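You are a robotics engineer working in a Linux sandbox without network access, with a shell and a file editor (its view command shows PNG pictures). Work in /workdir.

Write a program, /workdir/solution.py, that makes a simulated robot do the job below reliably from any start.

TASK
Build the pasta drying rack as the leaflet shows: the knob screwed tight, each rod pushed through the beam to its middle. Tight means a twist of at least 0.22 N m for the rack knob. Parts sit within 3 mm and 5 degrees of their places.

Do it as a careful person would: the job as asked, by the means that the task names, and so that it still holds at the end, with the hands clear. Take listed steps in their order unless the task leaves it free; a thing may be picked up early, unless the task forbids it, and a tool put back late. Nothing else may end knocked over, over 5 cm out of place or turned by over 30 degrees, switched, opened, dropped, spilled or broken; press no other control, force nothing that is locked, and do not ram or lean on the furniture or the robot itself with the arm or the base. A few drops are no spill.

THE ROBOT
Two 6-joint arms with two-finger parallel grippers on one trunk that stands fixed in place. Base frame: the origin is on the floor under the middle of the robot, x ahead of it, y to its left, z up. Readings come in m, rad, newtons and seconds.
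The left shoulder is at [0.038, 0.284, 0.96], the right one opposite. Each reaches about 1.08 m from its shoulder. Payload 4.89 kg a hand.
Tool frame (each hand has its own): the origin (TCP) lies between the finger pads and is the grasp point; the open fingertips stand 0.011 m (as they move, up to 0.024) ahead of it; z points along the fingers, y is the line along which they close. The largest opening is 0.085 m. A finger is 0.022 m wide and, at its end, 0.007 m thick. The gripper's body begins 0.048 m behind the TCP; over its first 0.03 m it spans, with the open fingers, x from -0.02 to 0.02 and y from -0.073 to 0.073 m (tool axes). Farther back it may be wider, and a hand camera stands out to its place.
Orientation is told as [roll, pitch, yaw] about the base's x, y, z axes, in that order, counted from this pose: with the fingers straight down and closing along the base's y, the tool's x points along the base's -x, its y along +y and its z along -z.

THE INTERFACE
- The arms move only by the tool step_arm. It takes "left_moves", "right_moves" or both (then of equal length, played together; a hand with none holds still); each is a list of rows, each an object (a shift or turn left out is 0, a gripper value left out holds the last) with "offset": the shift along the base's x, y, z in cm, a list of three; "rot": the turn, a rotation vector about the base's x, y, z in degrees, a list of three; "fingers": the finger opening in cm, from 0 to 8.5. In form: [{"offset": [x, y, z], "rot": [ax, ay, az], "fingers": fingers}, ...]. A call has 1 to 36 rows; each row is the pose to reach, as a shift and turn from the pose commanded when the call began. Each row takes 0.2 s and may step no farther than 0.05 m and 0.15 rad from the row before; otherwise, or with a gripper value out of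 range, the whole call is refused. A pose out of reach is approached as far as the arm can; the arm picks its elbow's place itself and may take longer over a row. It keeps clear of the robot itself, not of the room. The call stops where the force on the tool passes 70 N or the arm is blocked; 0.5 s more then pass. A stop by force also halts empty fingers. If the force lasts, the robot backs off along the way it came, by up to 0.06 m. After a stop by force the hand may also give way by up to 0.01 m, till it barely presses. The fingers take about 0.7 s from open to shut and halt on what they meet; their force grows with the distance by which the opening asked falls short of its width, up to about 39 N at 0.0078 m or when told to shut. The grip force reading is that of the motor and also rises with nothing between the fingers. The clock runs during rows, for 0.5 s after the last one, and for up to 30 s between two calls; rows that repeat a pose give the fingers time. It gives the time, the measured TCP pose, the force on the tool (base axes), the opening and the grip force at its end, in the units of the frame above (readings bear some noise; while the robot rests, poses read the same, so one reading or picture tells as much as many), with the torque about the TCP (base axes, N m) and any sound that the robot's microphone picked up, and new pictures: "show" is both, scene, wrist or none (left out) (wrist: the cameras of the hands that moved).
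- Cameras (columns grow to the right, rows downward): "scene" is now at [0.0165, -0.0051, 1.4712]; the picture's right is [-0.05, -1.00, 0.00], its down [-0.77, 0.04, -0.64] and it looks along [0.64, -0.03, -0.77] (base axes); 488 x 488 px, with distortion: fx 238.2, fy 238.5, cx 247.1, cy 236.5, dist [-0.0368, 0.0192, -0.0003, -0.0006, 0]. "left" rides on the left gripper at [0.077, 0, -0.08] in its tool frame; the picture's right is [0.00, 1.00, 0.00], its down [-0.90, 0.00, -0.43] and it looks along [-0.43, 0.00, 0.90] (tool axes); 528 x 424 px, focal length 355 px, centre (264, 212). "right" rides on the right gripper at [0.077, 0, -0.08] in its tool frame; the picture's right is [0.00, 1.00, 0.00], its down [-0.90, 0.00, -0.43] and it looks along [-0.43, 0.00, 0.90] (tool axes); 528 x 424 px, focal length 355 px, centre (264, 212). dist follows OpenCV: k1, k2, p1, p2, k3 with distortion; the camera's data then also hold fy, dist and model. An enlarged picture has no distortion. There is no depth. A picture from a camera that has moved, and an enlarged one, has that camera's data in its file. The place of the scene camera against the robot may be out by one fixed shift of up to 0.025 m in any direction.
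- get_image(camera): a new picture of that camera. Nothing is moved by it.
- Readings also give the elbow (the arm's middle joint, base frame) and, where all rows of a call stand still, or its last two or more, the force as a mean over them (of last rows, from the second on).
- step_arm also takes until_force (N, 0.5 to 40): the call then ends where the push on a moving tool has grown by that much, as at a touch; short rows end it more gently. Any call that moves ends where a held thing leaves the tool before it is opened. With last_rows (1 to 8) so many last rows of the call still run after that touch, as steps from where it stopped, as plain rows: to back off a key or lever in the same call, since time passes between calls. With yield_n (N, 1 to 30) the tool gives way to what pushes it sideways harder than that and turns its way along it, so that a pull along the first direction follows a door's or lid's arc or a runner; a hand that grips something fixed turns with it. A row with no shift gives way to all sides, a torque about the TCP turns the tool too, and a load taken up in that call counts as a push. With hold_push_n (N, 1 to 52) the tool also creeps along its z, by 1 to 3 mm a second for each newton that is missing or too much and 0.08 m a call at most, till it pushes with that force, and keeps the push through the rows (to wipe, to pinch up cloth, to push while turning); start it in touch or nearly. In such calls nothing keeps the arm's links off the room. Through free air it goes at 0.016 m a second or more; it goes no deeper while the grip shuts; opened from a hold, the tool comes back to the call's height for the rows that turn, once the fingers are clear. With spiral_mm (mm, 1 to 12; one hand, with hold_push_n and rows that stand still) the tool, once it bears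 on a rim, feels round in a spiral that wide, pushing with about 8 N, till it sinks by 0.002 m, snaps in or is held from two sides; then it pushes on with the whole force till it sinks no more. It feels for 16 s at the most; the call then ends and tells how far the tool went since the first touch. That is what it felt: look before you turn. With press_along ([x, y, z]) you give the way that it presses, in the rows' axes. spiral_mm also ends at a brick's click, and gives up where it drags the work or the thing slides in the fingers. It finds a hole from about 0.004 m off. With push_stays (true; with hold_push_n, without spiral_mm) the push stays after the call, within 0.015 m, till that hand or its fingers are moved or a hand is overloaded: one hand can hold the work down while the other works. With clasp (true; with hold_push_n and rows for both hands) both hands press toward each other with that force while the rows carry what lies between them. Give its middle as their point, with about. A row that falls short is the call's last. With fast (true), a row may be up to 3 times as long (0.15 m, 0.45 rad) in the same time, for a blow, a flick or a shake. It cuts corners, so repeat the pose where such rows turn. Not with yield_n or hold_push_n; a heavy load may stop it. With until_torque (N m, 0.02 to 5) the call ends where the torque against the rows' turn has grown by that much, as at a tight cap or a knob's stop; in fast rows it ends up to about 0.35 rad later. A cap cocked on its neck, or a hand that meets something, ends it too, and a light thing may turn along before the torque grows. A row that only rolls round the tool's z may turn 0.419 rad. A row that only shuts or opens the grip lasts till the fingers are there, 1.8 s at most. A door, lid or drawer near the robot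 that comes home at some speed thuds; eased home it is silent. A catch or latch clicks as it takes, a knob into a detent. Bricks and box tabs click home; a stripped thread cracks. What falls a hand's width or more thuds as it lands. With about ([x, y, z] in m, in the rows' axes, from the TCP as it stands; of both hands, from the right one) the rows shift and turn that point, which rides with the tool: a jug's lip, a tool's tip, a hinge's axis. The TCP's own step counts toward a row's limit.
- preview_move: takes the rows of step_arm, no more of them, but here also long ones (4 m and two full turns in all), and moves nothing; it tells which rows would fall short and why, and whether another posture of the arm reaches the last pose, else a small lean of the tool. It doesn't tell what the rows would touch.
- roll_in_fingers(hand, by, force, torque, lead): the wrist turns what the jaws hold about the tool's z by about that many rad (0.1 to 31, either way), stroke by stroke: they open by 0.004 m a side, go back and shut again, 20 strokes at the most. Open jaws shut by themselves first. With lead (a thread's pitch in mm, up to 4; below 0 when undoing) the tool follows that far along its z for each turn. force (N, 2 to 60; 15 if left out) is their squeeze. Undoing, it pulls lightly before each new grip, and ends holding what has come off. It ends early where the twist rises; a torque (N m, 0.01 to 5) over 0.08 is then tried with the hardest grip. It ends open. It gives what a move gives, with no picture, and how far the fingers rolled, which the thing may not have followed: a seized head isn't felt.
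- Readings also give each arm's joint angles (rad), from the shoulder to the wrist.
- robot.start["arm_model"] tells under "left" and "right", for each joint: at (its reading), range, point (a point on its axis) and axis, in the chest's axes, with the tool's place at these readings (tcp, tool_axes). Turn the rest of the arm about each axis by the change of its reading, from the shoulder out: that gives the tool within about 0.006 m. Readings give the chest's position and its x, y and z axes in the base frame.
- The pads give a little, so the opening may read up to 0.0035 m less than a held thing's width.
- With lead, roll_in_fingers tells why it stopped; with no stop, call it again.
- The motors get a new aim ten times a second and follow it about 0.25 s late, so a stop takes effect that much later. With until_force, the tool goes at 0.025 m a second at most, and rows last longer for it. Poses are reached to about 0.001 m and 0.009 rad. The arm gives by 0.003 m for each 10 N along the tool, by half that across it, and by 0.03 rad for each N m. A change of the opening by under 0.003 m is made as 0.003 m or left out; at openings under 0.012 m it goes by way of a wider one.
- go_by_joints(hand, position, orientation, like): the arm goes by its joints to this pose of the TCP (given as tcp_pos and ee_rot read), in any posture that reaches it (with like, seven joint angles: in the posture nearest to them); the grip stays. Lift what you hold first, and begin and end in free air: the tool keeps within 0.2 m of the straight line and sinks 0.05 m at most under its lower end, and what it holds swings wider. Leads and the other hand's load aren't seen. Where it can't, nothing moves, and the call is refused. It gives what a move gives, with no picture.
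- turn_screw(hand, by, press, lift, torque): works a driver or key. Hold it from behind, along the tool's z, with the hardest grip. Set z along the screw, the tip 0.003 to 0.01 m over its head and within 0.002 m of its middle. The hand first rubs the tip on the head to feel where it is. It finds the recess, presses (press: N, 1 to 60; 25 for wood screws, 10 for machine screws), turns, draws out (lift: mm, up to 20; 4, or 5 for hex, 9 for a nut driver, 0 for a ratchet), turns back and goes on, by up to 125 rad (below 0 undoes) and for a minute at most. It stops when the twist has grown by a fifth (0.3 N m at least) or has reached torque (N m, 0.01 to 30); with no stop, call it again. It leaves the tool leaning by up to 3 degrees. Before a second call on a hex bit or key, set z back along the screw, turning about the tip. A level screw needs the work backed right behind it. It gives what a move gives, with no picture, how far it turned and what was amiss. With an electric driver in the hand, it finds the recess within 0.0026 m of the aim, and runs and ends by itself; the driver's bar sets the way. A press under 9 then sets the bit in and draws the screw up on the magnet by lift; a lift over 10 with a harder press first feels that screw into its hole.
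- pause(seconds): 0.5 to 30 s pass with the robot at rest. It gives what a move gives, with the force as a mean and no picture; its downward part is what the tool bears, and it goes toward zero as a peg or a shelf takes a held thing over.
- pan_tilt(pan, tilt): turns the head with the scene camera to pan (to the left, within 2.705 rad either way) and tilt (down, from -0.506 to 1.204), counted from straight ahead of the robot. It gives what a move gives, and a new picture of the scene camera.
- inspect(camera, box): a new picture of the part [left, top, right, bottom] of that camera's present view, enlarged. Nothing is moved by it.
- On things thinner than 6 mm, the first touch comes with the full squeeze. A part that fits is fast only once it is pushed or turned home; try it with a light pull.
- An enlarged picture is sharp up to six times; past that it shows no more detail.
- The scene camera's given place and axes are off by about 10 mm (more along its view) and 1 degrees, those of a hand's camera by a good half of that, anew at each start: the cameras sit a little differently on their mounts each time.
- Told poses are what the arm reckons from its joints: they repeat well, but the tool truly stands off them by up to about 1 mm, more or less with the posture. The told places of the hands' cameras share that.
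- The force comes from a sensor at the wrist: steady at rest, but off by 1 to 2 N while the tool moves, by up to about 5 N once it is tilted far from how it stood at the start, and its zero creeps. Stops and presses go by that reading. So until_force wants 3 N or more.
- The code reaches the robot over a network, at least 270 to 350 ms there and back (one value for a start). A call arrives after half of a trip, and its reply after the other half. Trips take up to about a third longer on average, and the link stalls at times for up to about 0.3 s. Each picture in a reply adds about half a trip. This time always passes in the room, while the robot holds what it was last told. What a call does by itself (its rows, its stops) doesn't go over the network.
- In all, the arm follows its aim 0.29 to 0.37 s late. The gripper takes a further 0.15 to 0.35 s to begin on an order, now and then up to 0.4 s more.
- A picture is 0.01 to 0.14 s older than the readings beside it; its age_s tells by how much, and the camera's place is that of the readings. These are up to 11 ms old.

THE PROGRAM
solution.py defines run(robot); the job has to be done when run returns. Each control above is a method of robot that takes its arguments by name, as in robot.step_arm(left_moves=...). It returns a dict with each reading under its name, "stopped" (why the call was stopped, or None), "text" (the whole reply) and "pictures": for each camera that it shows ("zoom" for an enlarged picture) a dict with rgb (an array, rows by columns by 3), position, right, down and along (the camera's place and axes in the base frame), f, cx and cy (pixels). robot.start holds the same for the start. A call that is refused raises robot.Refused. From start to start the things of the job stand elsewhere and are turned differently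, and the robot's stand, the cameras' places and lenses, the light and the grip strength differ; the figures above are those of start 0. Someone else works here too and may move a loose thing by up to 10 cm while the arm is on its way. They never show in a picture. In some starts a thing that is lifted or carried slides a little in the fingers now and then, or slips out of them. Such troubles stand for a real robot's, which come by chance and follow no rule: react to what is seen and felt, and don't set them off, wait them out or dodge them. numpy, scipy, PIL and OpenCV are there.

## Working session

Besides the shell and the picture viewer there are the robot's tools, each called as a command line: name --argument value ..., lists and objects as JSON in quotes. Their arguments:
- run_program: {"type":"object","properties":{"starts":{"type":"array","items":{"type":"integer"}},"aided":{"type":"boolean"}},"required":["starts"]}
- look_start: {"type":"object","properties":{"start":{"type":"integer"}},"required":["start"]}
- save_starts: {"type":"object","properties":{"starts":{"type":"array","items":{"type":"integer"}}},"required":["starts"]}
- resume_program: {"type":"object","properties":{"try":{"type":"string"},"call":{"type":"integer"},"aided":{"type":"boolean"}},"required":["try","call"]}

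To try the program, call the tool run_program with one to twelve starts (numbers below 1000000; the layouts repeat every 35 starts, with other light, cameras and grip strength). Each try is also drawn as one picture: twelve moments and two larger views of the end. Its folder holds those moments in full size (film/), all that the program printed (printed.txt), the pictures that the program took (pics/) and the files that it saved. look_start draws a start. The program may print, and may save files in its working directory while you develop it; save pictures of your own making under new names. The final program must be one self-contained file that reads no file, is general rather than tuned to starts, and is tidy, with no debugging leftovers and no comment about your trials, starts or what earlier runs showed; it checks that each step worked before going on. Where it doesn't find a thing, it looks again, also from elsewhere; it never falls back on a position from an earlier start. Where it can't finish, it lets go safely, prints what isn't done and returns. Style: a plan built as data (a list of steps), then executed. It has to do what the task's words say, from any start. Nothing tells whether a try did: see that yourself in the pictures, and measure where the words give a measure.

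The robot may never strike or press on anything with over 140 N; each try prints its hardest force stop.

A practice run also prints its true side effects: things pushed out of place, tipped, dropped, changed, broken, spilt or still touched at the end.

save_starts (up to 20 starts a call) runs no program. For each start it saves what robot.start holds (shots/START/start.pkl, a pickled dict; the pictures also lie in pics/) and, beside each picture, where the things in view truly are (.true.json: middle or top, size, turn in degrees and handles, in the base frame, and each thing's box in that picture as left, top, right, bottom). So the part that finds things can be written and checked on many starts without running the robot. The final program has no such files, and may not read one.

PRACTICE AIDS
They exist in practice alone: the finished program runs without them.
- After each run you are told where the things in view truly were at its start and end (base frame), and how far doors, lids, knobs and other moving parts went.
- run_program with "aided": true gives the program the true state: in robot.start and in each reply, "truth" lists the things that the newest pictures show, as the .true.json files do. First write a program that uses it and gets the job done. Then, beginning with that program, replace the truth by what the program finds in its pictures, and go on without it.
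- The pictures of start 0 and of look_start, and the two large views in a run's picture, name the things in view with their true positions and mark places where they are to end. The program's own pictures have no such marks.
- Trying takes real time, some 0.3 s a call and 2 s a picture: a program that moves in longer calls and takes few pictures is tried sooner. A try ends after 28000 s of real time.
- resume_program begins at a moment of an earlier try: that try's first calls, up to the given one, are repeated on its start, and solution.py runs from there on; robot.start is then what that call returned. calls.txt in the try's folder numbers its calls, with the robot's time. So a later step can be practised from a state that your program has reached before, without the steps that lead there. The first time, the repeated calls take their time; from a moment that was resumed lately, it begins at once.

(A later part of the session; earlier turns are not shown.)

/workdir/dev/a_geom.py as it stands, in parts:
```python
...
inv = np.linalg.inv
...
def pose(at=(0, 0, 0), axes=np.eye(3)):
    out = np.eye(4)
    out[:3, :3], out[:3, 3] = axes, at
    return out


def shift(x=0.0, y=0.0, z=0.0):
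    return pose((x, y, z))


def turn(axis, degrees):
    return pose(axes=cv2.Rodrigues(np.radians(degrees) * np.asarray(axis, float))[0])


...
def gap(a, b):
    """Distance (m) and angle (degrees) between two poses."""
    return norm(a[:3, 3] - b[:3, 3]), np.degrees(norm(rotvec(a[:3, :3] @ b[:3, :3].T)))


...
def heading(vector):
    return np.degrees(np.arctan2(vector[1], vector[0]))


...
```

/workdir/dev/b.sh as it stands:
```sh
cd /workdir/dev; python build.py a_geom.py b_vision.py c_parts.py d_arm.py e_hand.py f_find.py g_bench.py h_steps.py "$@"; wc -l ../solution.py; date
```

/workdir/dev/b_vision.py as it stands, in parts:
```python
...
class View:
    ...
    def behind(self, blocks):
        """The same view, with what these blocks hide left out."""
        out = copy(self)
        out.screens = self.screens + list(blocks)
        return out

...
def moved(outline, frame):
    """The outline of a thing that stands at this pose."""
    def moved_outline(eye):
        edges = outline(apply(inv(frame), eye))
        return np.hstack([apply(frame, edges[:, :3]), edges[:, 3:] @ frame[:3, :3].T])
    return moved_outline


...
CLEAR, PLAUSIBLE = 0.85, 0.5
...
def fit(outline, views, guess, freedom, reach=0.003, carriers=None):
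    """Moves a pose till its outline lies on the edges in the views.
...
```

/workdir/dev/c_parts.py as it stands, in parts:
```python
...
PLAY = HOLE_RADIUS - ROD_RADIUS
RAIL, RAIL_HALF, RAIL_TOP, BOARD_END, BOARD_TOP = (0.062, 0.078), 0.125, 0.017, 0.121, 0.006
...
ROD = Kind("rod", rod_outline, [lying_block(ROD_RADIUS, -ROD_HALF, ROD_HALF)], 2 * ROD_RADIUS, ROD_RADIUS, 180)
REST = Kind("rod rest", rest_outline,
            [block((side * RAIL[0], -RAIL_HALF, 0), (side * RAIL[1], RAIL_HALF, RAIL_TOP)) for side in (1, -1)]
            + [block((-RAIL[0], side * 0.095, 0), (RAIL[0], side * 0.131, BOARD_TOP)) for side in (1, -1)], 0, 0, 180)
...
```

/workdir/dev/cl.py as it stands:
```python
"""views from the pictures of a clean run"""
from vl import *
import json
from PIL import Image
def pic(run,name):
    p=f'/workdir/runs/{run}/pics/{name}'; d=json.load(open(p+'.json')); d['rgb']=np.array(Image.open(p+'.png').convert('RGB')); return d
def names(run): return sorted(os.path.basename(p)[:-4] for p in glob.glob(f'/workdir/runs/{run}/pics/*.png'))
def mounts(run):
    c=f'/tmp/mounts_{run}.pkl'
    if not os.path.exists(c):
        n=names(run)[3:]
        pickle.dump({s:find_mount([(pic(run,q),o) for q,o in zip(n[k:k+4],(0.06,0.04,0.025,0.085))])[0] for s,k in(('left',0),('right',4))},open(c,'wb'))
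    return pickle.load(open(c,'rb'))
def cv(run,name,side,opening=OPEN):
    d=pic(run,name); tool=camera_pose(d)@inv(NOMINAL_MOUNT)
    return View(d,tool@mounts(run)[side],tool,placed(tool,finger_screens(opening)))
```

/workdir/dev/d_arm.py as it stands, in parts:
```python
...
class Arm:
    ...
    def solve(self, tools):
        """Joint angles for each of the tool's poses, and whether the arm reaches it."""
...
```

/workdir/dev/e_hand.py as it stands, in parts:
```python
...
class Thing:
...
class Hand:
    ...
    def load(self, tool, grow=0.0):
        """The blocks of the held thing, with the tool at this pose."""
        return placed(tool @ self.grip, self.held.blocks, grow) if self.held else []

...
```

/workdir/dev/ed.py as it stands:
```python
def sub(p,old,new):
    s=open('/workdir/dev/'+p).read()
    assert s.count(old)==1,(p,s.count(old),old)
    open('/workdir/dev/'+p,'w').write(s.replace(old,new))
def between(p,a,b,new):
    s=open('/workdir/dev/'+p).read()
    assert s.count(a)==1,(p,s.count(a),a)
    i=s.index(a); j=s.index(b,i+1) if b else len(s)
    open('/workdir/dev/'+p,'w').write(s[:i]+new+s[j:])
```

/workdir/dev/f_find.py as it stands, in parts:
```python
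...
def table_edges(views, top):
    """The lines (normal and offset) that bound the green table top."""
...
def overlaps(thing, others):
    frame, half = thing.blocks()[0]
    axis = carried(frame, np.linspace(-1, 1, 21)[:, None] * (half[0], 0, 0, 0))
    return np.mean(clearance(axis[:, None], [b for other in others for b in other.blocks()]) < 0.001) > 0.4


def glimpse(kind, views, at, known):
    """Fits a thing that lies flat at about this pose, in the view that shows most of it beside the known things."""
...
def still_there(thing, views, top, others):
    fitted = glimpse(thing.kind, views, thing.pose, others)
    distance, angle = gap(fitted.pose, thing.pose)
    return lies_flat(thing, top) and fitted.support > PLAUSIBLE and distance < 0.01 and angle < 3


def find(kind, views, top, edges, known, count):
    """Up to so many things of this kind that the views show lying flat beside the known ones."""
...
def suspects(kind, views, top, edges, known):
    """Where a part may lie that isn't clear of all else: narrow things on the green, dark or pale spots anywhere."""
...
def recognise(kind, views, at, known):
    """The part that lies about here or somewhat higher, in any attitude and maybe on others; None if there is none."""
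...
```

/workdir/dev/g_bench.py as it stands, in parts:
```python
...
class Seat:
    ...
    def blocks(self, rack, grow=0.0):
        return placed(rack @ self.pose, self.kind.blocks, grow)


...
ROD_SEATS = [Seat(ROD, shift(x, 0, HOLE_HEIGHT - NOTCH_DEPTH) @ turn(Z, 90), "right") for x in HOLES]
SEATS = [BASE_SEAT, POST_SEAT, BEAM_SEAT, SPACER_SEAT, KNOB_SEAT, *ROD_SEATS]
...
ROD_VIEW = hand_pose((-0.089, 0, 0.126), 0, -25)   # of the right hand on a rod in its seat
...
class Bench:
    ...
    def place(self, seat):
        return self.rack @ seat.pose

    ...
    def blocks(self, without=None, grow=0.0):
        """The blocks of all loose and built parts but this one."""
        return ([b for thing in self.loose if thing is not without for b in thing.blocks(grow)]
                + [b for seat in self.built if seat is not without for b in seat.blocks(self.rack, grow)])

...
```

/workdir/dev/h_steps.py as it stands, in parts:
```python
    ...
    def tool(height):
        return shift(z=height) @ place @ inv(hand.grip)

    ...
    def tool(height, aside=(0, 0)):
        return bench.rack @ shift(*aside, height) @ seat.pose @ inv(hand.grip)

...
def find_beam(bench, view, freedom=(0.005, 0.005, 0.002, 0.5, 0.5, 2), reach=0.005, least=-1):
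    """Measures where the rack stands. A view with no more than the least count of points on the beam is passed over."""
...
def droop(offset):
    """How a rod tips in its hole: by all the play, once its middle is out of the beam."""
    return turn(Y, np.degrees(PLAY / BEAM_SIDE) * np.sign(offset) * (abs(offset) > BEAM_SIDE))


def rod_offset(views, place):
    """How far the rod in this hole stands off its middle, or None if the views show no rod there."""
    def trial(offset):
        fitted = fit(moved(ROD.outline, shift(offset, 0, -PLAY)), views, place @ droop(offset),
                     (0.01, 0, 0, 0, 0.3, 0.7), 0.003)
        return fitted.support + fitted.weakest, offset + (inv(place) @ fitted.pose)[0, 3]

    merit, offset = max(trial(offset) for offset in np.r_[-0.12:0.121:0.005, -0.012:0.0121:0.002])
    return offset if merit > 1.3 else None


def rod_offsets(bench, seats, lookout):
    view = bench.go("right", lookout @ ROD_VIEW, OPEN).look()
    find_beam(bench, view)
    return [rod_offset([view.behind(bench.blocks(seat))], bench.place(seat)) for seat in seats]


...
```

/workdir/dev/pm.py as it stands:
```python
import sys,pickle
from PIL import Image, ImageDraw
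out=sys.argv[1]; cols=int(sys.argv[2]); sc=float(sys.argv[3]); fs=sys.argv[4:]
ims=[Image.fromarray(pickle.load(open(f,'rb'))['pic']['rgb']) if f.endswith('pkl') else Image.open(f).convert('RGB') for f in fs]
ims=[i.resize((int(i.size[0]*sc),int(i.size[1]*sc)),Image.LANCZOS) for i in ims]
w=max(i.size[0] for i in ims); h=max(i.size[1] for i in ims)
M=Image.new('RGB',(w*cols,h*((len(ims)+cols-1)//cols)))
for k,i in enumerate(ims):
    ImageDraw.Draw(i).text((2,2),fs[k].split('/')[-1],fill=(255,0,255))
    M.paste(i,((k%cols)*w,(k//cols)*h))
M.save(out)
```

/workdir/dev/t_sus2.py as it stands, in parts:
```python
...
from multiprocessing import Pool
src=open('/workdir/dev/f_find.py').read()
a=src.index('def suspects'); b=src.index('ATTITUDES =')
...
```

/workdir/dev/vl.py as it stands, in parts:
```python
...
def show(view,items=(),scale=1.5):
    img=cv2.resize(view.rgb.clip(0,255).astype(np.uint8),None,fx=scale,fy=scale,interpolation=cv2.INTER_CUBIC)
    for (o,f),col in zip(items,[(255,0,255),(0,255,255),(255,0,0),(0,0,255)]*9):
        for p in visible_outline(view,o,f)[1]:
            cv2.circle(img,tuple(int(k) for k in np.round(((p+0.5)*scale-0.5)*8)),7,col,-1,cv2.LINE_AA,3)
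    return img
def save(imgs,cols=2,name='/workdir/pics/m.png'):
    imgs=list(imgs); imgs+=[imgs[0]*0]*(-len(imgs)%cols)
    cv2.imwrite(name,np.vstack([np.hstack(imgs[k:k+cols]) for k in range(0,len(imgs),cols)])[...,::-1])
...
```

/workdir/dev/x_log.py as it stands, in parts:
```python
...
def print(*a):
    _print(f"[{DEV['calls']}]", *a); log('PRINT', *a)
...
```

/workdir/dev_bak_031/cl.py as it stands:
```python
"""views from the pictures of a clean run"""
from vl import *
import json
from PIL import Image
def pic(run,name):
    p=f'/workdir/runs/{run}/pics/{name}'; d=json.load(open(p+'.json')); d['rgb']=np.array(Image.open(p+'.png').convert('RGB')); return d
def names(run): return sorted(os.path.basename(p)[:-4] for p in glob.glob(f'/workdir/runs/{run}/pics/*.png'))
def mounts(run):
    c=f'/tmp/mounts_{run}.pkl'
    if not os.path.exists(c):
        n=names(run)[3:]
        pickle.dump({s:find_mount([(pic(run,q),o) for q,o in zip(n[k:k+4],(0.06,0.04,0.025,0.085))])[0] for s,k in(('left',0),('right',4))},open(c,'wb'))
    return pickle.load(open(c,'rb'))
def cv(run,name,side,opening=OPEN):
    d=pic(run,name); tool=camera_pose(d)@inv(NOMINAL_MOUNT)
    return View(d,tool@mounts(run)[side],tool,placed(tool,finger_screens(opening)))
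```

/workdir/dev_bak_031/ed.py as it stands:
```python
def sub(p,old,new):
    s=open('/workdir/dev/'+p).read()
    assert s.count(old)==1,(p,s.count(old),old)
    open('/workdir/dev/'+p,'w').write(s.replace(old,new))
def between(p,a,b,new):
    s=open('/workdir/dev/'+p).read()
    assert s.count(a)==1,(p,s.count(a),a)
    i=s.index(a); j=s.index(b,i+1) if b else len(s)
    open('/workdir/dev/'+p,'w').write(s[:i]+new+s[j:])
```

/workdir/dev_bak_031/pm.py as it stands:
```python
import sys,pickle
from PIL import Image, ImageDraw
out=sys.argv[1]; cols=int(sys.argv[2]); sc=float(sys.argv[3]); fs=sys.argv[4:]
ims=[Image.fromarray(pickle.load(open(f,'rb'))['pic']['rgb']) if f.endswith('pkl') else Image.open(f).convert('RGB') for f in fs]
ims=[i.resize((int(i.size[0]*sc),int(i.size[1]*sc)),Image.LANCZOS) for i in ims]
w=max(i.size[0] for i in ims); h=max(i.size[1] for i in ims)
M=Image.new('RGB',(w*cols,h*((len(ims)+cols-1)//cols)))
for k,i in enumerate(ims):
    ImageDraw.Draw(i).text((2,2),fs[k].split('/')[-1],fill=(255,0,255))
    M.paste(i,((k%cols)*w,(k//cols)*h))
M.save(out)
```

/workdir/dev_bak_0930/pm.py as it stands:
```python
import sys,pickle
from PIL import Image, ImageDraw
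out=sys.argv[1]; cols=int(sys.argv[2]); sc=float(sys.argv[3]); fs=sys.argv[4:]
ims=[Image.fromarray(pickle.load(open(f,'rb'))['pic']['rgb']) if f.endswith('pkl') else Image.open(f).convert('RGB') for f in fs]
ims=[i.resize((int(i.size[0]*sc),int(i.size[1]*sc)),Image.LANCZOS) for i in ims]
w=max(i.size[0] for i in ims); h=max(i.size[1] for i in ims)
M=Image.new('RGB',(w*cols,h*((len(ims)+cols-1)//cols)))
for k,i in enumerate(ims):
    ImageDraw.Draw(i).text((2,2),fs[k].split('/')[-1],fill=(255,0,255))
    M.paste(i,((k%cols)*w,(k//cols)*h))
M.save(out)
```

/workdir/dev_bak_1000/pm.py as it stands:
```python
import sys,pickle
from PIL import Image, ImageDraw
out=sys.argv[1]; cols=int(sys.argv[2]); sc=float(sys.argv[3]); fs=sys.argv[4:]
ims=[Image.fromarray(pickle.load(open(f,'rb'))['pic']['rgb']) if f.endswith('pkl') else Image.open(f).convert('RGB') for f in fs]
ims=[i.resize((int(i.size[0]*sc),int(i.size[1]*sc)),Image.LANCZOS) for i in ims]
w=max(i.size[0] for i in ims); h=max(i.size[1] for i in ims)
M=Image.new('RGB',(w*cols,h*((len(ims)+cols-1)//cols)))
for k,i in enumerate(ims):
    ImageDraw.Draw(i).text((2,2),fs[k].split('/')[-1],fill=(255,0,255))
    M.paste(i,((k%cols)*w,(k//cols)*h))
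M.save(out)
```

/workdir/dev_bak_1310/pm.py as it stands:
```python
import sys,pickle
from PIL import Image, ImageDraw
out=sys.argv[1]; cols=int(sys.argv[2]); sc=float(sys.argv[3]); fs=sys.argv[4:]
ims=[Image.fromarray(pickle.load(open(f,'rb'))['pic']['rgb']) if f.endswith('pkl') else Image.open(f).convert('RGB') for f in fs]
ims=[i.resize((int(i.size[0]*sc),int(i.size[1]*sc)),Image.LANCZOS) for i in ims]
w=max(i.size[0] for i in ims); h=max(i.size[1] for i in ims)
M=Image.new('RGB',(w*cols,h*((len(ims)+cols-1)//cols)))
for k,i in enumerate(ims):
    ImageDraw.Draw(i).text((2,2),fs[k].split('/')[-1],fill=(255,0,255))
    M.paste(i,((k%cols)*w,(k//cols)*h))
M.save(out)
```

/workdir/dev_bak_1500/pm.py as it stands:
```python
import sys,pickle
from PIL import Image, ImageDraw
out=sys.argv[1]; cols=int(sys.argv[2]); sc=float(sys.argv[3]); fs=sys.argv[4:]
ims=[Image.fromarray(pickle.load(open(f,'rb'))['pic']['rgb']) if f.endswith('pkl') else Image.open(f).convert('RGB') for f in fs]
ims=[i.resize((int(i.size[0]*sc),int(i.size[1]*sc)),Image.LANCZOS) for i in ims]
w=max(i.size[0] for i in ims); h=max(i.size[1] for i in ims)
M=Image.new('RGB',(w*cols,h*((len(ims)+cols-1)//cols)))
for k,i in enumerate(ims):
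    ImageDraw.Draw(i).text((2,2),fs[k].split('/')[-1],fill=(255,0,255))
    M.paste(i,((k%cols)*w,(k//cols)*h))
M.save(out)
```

View /workdir/pics/m.png

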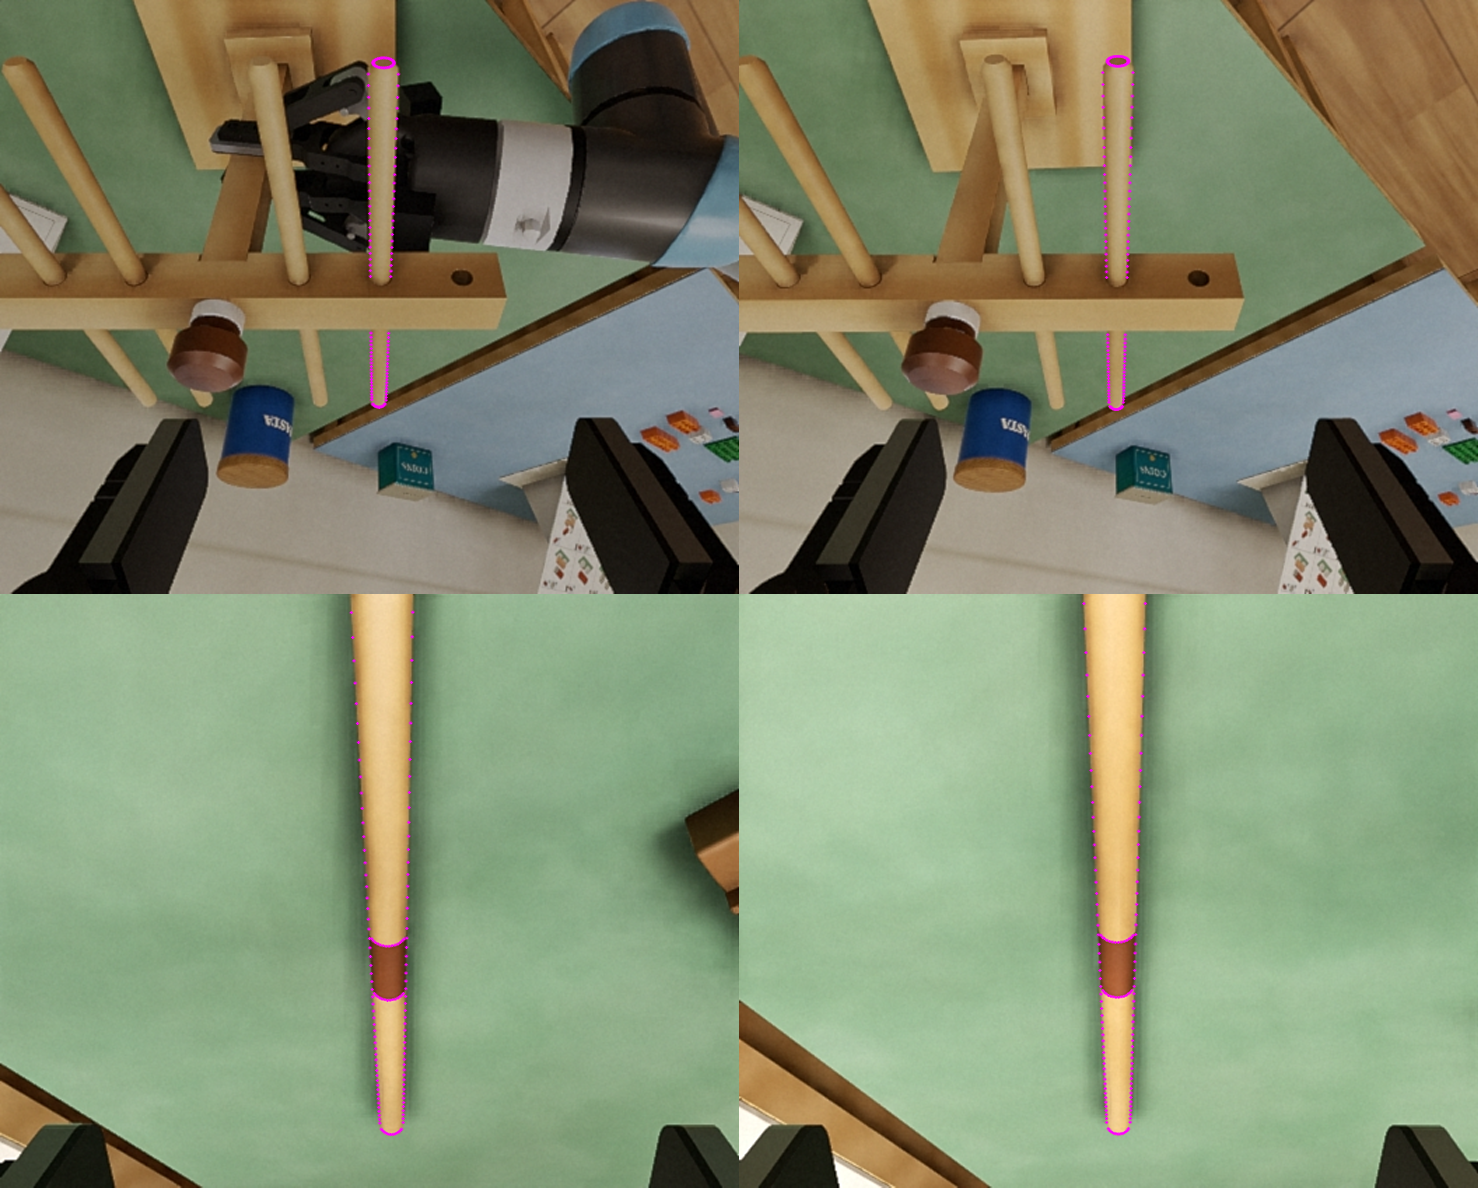

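```bash
cd /workdir/runs/031_start33/pics; python /workdir/dev/pm.py /workdir/pics/m.png 4 0.7 {477_right,479_right,481_right,483_zoom,485_zoom,487_zoom,489_right,492_zoom,494_right,496_right,507_right,509_right,511_right,513_zoom,516_right,525_right}.png
```

```text
(no output)
```

View /workdir/pics/m.png

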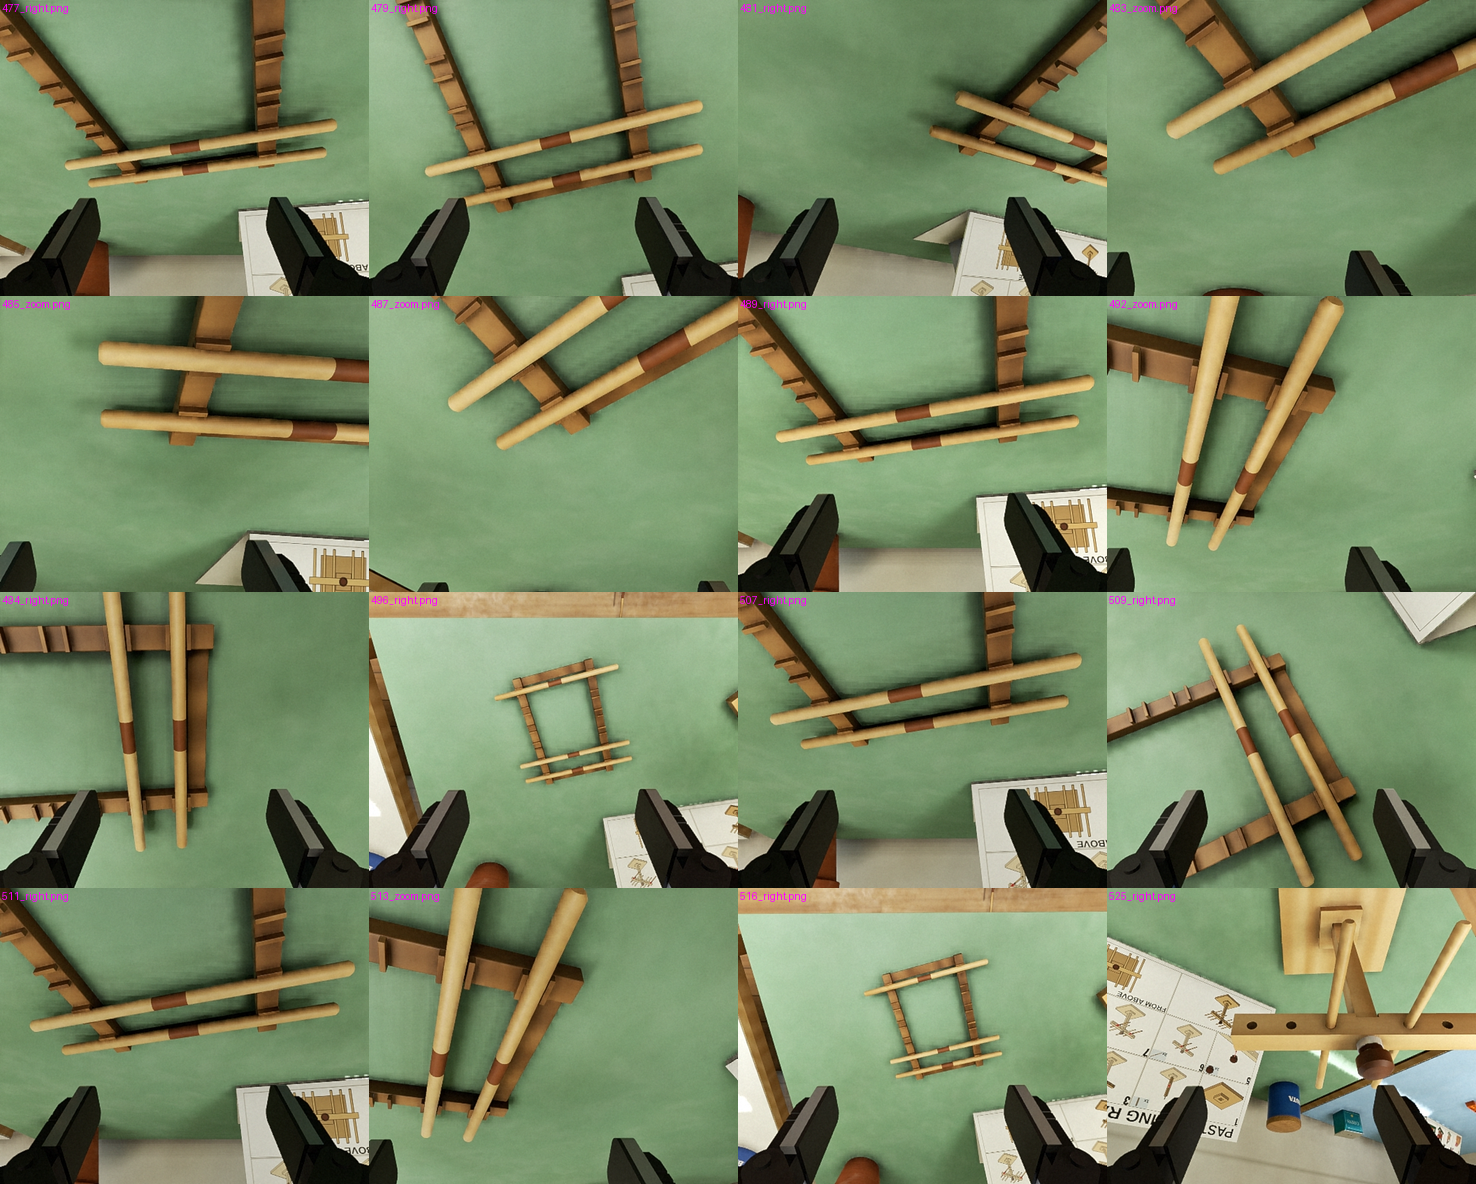

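```bash
cd /workdir/dev; export OMP_NUM_THREADS=1 OPENBLAS_NUM_THREADS=1
cat > t_ph4.py <<'E'
from cl import *
run='031_start33'; top=0.7395
known=[Thing(REST,shift(0.879,-0.301,top)@turn(Z,105))]+[Thing(ROD,shift(x,y,top+RAIL_TOP)@turn(Z,105)) for x,y in((0.781,-0.327),(0.936,-0.286),(0.975,-0.276))]
rack=shift(0.821,0.152,0.981)@turn(Z,-47); built=[Thing(s.kind,rack@s.pose) for s in SEATS[:7]]
for trio in (('466_right','469_left','471_left'),('496_right','499_left','501_left')):
    vs=[cv(run,n,n[4:]) for n in trio]; edges=table_edges(vs,top)
    for t in known:
        others=[o for o in known+built if o is not t]
        f=glimpse(t.kind,vs,t.pose,others); print(t.kind.name,still_there(t,vs,top,others),np.round(f[1:],2),(f.pose-t.pose)[:3,3]*1000)
    print('find',[(t.pose[:3,3],round(heading(t.pose[:,0]))) for t in find(ROD,vs,top,edges,known+built,1)])
    print('suspects',[(s[:3,3],round(heading(s[:,0]))) for s in suspects(ROD,vs,top,edges,known+built)])
imgs=[]
for pair in (('477_right','479_right'),('489_right','492_zoom'),('492_zoom','494_right'),('507_right','509_right'),('511_right','513_zoom')):
    vs=[cv(run,n,'right') for n in pair]
    A=sum(np.eye(3)-np.outer(v.tool[:3,2],v.tool[:3,2]) for v in vs); p=np.linalg.solve(A,sum((np.eye(3)-np.outer(v.tool[:3,2],v.tool[:3,2]))@v.tool[:3,3] for v in vs))
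    t=recognise(ROD,vs,pose(p)@turn(Z,105),known+built)
    print(pair,p,t and (t.pose[:3,3],t.pose[:3,0],np.round(fit(ROD.outline,vs,t.pose,(0.001,)*3+(0,1,1))[1:],2)))
    if t: imgs+=[show(v,[(ROD.outline,t.pose)],1.2) for v in vs]
if imgs: save(imgs,2)
E
python t_ph4.py
```

```text
rod rest True [  0.83   0.81 280.  ] [-2.908  0.304  0.   ]
rod True [  0.98   0.97 181.  ] [ 1.227  1.6   -1.859]
rod True [  1.   1. 182.] [ 1.879  1.292 -1.872]
rod True [  0.93   0.9  183.  ] [ 1.568  1.434 -2.306]
find []
suspects [(array([ 1.08 , -0.441,  0.745]), 140), (array([ 1.059, -0.273,  0.745]), 55), (array([ 1.092, -0.426,  0.745]), 150), (array([0.834, 0.135, 0.745]), 10)]
rod rest True [  0.83   0.82 280.  ] [-2.816  0.501  0.   ]
rod True [  0.98   0.97 181.  ] [ 1.317  1.772 -1.988]
rod True [  1.   1. 182.] [ 1.913  1.499 -1.824]
rod True [  0.94   0.91 183.  ] [ 1.693  1.538 -2.299]
find [(array([ 1.112, -0.02 ,  0.745]), 97)]
suspects [(array([0.696, 0.438, 0.745]), 88), (array([0.72 , 0.336, 0.745]), 63), (array([ 1.131, -0.192,  0.745]), 85), (array([ 1.131, -0.045,  0.745]), 85)]
('477_right', '479_right') [ 0.934 -0.288  0.74 ] None
('489_right', '492_zoom') [ 0.973 -0.28   0.739] (array([ 0.978, -0.277,  0.75 ]), array([-0.253,  0.968,  0.001]), array([  0.62,   0.81, 362.  ]))
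('492_zoom', '494_right') [ 0.977 -0.278  0.739] None
('507_right', '509_right') [ 0.977 -0.274  0.753] None
('511_right', '513_zoom') [ 0.979 -0.276  0.739] None
```

```bash
cd /workdir/dev; export OMP_NUM_THREADS=1 OPENBLAS_NUM_THREADS=1
cat > /tmp/e1.py <<'E'
import sys; sys.path.insert(0,'/workdir/dev')
from ed import *
between('h_steps.py','def rod_offset(views','def rod_offsets(','''def rod_offset(views, place):
    """How far the rod in this hole stands off its middle, or None if the views show no rod there."""
    fits = [(fit(moved(ROD.outline, shift(offset, 0, -PLAY)), views, place @ droop(offset),
                 (0.01, 0, 0, 0, 0.3, 0.7), 0.003), offset) for offset in np.r_[-0.12:0.051:0.005, -0.012:0.0121:0.002]]
    best, offset = max(fits, key=lambda trial: (trial[0].support + trial[0].weakest - 1) * trial[0].count)
    return offset + (inv(place) @ best.pose)[0, 3] if best.support > 0.7 and best.weakest > PLAUSIBLE else None


''')
sub('f_find.py',"for b in other.blocks()]) < 0.001) > 0.4","for b in other.blocks()]) < 0.002) > 0.4")
E
python /tmp/e1.py
cat > t_ph5.py <<'E'
from cl import *
class B(Bench):
    def __init__(s,built,rack): s.loose=[]; s.built=built; s.rack=rack
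for run,ns,built,rack,k in (('031_start33',('341','401','782','784','786','788','817','819','821'),7,shift(0.821,0.152,0.981)@turn(Z,-47),2),('031_start32',('374','395'),9,shift(0.763,0.062,0.981)@turn(Z,-46),3)):
    for n in ns:
        v=cv(run,n+'_right','right'); b=B(SEATS[:built],rack); find_beam(b,v); s=ROD_SEATS[k]
        print(run,n,rod_offset([v.behind(b.blocks(s))],b.place(s)))
out={True:[],False:[]}; t0=time.time()
for run in sorted(glob.glob('/workdir/runs/027_*')):
    for p in sorted(glob.glob(run+'/v*.pkl')):
        d=pickle.load(open(p,'rb'))
        if d['side']!='right' or d['held'] or d['rack'] is None or len(d['built'])<5: continue
        for k,seat in enumerate(ROD_SEATS):
            if gap(d['rack']@seat.pose@ROD_VIEW,d['tool'])[0]<0.01:
                v,_=load(p); b=B([SEATS[i] for i in d['built']],d['rack'])
                try: find_beam(b,v)
                except Trouble: continue
                for s in [seat]+[s for s in ROD_SEATS[k+1:k+3] if s not in b.built][-1:]:
                    out[s in b.built].append(rod_offset([v.behind(b.blocks(s))],b.place(s)))
for r,o in out.items():
    g=[x for x in o if x is not None]; print('real' if r else 'empty',len(o),'none',len(o)-len(g),np.percentile(g,[0,50,100])*1000 if g else '')
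E
python t_ph5.py
```

```text
031_start33 341 None
031_start33 401 None
031_start33 782 None
031_start33 784 None
031_start33 786 None
031_start33 788 None
031_start33 817 None
031_start33 819 None
031_start33 821 None
031_start32 374 0.0007450050200586977
031_start32 395 0.0006928311559183369
real 88 none 2 [-1.479  0.554  2.345]
empty 73 none 73 
```

```bash
cd /workdir/dev; export OMP_NUM_THREADS=1 OPENBLAS_NUM_THREADS=1
cat > /tmp/e1.py <<'E'
import sys; sys.path.insert(0,'/workdir/dev')
from ed import *
sub('f_find.py',"for b in other.blocks()]) < 0.002) > 0.4","for b in other.blocks()]) < 0.001) > 0.4")
E
python /tmp/e1.py; sh b.sh; diff /workdir/sol_clean_031.py /workdir/solution.py; python lint.py; python dry.py 0 1 2 2>&1 | cut -c1-150; grep -nE "open\(|pickle|truth|import os|start ?[0-9]|TODO|debug" ../solution.py; grep -n "#" ../solution.py | grep -v -- "-----" | cut -c1-170
```

```text
2145 ../solution.py
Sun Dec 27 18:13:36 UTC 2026
1802,1808c1802,1805
<     def trial(offset):
<         fitted = fit(moved(ROD.outline, shift(offset, 0, -PLAY)), views, place @ droop(offset),
<                      (0.01, 0, 0, 0, 0.3, 0.7), 0.003)
<         return fitted.support + fitted.weakest, offset + (inv(place) @ fitted.pose)[0, 3]
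< 
<     merit, offset = max(trial(offset) for offset in np.r_[-0.12:0.121:0.005, -0.012:0.0121:0.002])
<     return offset if merit > 1.3 else None
---
>     fits = [(fit(moved(ROD.outline, shift(offset, 0, -PLAY)), views, place @ droop(offset),
>                  (0.01, 0, 0, 0, 0.3, 0.7), 0.003), offset) for offset in np.r_[-0.12:0.051:0.005, -0.012:0.0121:0.002]]
>     best, offset = max(fits, key=lambda trial: (trial[0].support + trial[0].weakest - 1) * trial[0].count)
>     return offset + (inv(place) @ best.pose)[0, 3] if best.support > 0.7 and best.weakest > PLAUSIBLE else None
unused run
unused arg base_outline eye
unused arg rest_outline eye
lines 2146 >120: 0 >130: 0
0 t830 pics90 cpu7 elbow0.51 site (0.76 0.06 -45) beam:l0>(0.83 0.30 0) post:l0>(0.97 0.39 165) knob:l0>(0.92 0.21 0) base:l0>(0.76 0.06 -45) r32 r33 
1 t883 pics93 cpu9 elbow0.34 site (0.80 0.11 -55) beam:l0>(0.86 0.33 0) post:l0>(0.71 -0.27 89) knob:l0>(0.86 0.42 0) spac:l0>(0.77 0.42 0) base:r14>(
2 t900 pics90 cpu9 elbow0.43 site (0.82 0.15 -45) beam:l0>(0.89 0.33 -29) post:l0>(0.99 0.36 150) knob:l0>(0.74 -0.12 0) base:r27>(0.82 0.15 45) r32 r
300:# Base, beam, spacer and knob count from the middle of their underside, the post from the middle of its foot
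301:# (x toward the stud), a rod from its middle (x along it).
309:KNOB_PROFILE = [(0.012, 0), (0.012, 0.006), (KNOB_RADIUS, 0.010), (KNOB_RADIUS, 0.023), (0.013, KNOB_TOP)]   # r, z
355:    if steepness > 0.7:   # from above, the chamfers don't stand out from the face
413:    width: float    # between the fingers
414:    level: float    # of its own frame over the table
415:    period: float   # the degrees after which it looks the same; 0 if it is round
580:PINCH = shift(z=0.015)   # where the pads bear on a thing, in the tool's frame
728:        self.held = None      # the kind of thing in the fingers
729:        self.grip = None      # its pose in the tool's frame
730:        self.home = None      # the place that it was taken from
731:        self.way_out = None   # the pose to draw back to from close work
732:        self.steadying = False   # it holds the post of the rack
733:        self.in_vain = []     # poses at which it failed to take a thing
932:FAR = 1.02   # nothing is put down beyond this, where the leaflet and other things stand
1109:    side: str = "left"   # the hand that brings the part
1110:    entry: float = 0.0   # how far over its place the part meets the socket or the stud
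1111:    hover: float = 0.0   # how far over that it is aimed
1112:    rest: float = 0.0    # how far over its place it comes to rest
1113:    drop: float = 0.002  # from how far over that it may be let go
1130:SAG = 0.06   # room under a carried rod, in case that it droops
1131:STAND_OFF = 0.042   # how near to the beam's middle the fingers come with a rod
1132:TOP_VIEW = hand_pose((-0.04, 0, 0.14), 0, -20)   # of the left hand on the rack
1133:ROD_VIEW = hand_pose((-0.089, 0, 0.126), 0, -25)   # of the right hand on a rod in its seat
1134:SQUARE_VIEW = hand_pose((0, -0.13, 0.17), 90, -14)   # of the right hand on the beam and the base
1135:STEADY_HOLD = hand_pose((0, 0, -0.1), 0, -80)   # of the left hand on the post, under the beam
1136:ROD_WAY = [(-0.08, 0.11), (-0.16, 0.06), (-0.16, -0.009), (-0.143, -0.009)]   # along and over the hole's axis
1209:# A fallen knob or spacer is turned about the line on which the fingers close, a fallen beam is taken by its top edges.
1210:# Spacer and beam may be set down tipped so far that they fall on the next face. STAGES: these tilts, the best first.
1479:        averted = (1 + goals[:, 0, 2]) * (thing.kind is KNOB)   # a lying knob is best taken with its top to the robot
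1712:TIGHT = 0.33   # N m; half as much again as is asked for
1713:STEADYING_PUSH = 15   # N; keeps the rack from turning on the table
1836:# Each returns True once it has found its work done; else it is called again.
1842:OFF_MIDDLE, OFF_SQUARE = 0.0012, 0.3   # m, degrees
2092:# A renewed step is done anew after any trouble.
2117:ROUNDS, ATTEMPTS, PATIENCE = 8, 6, 14   # calls in one attempt at a step; failed attempts at one step; in all
```

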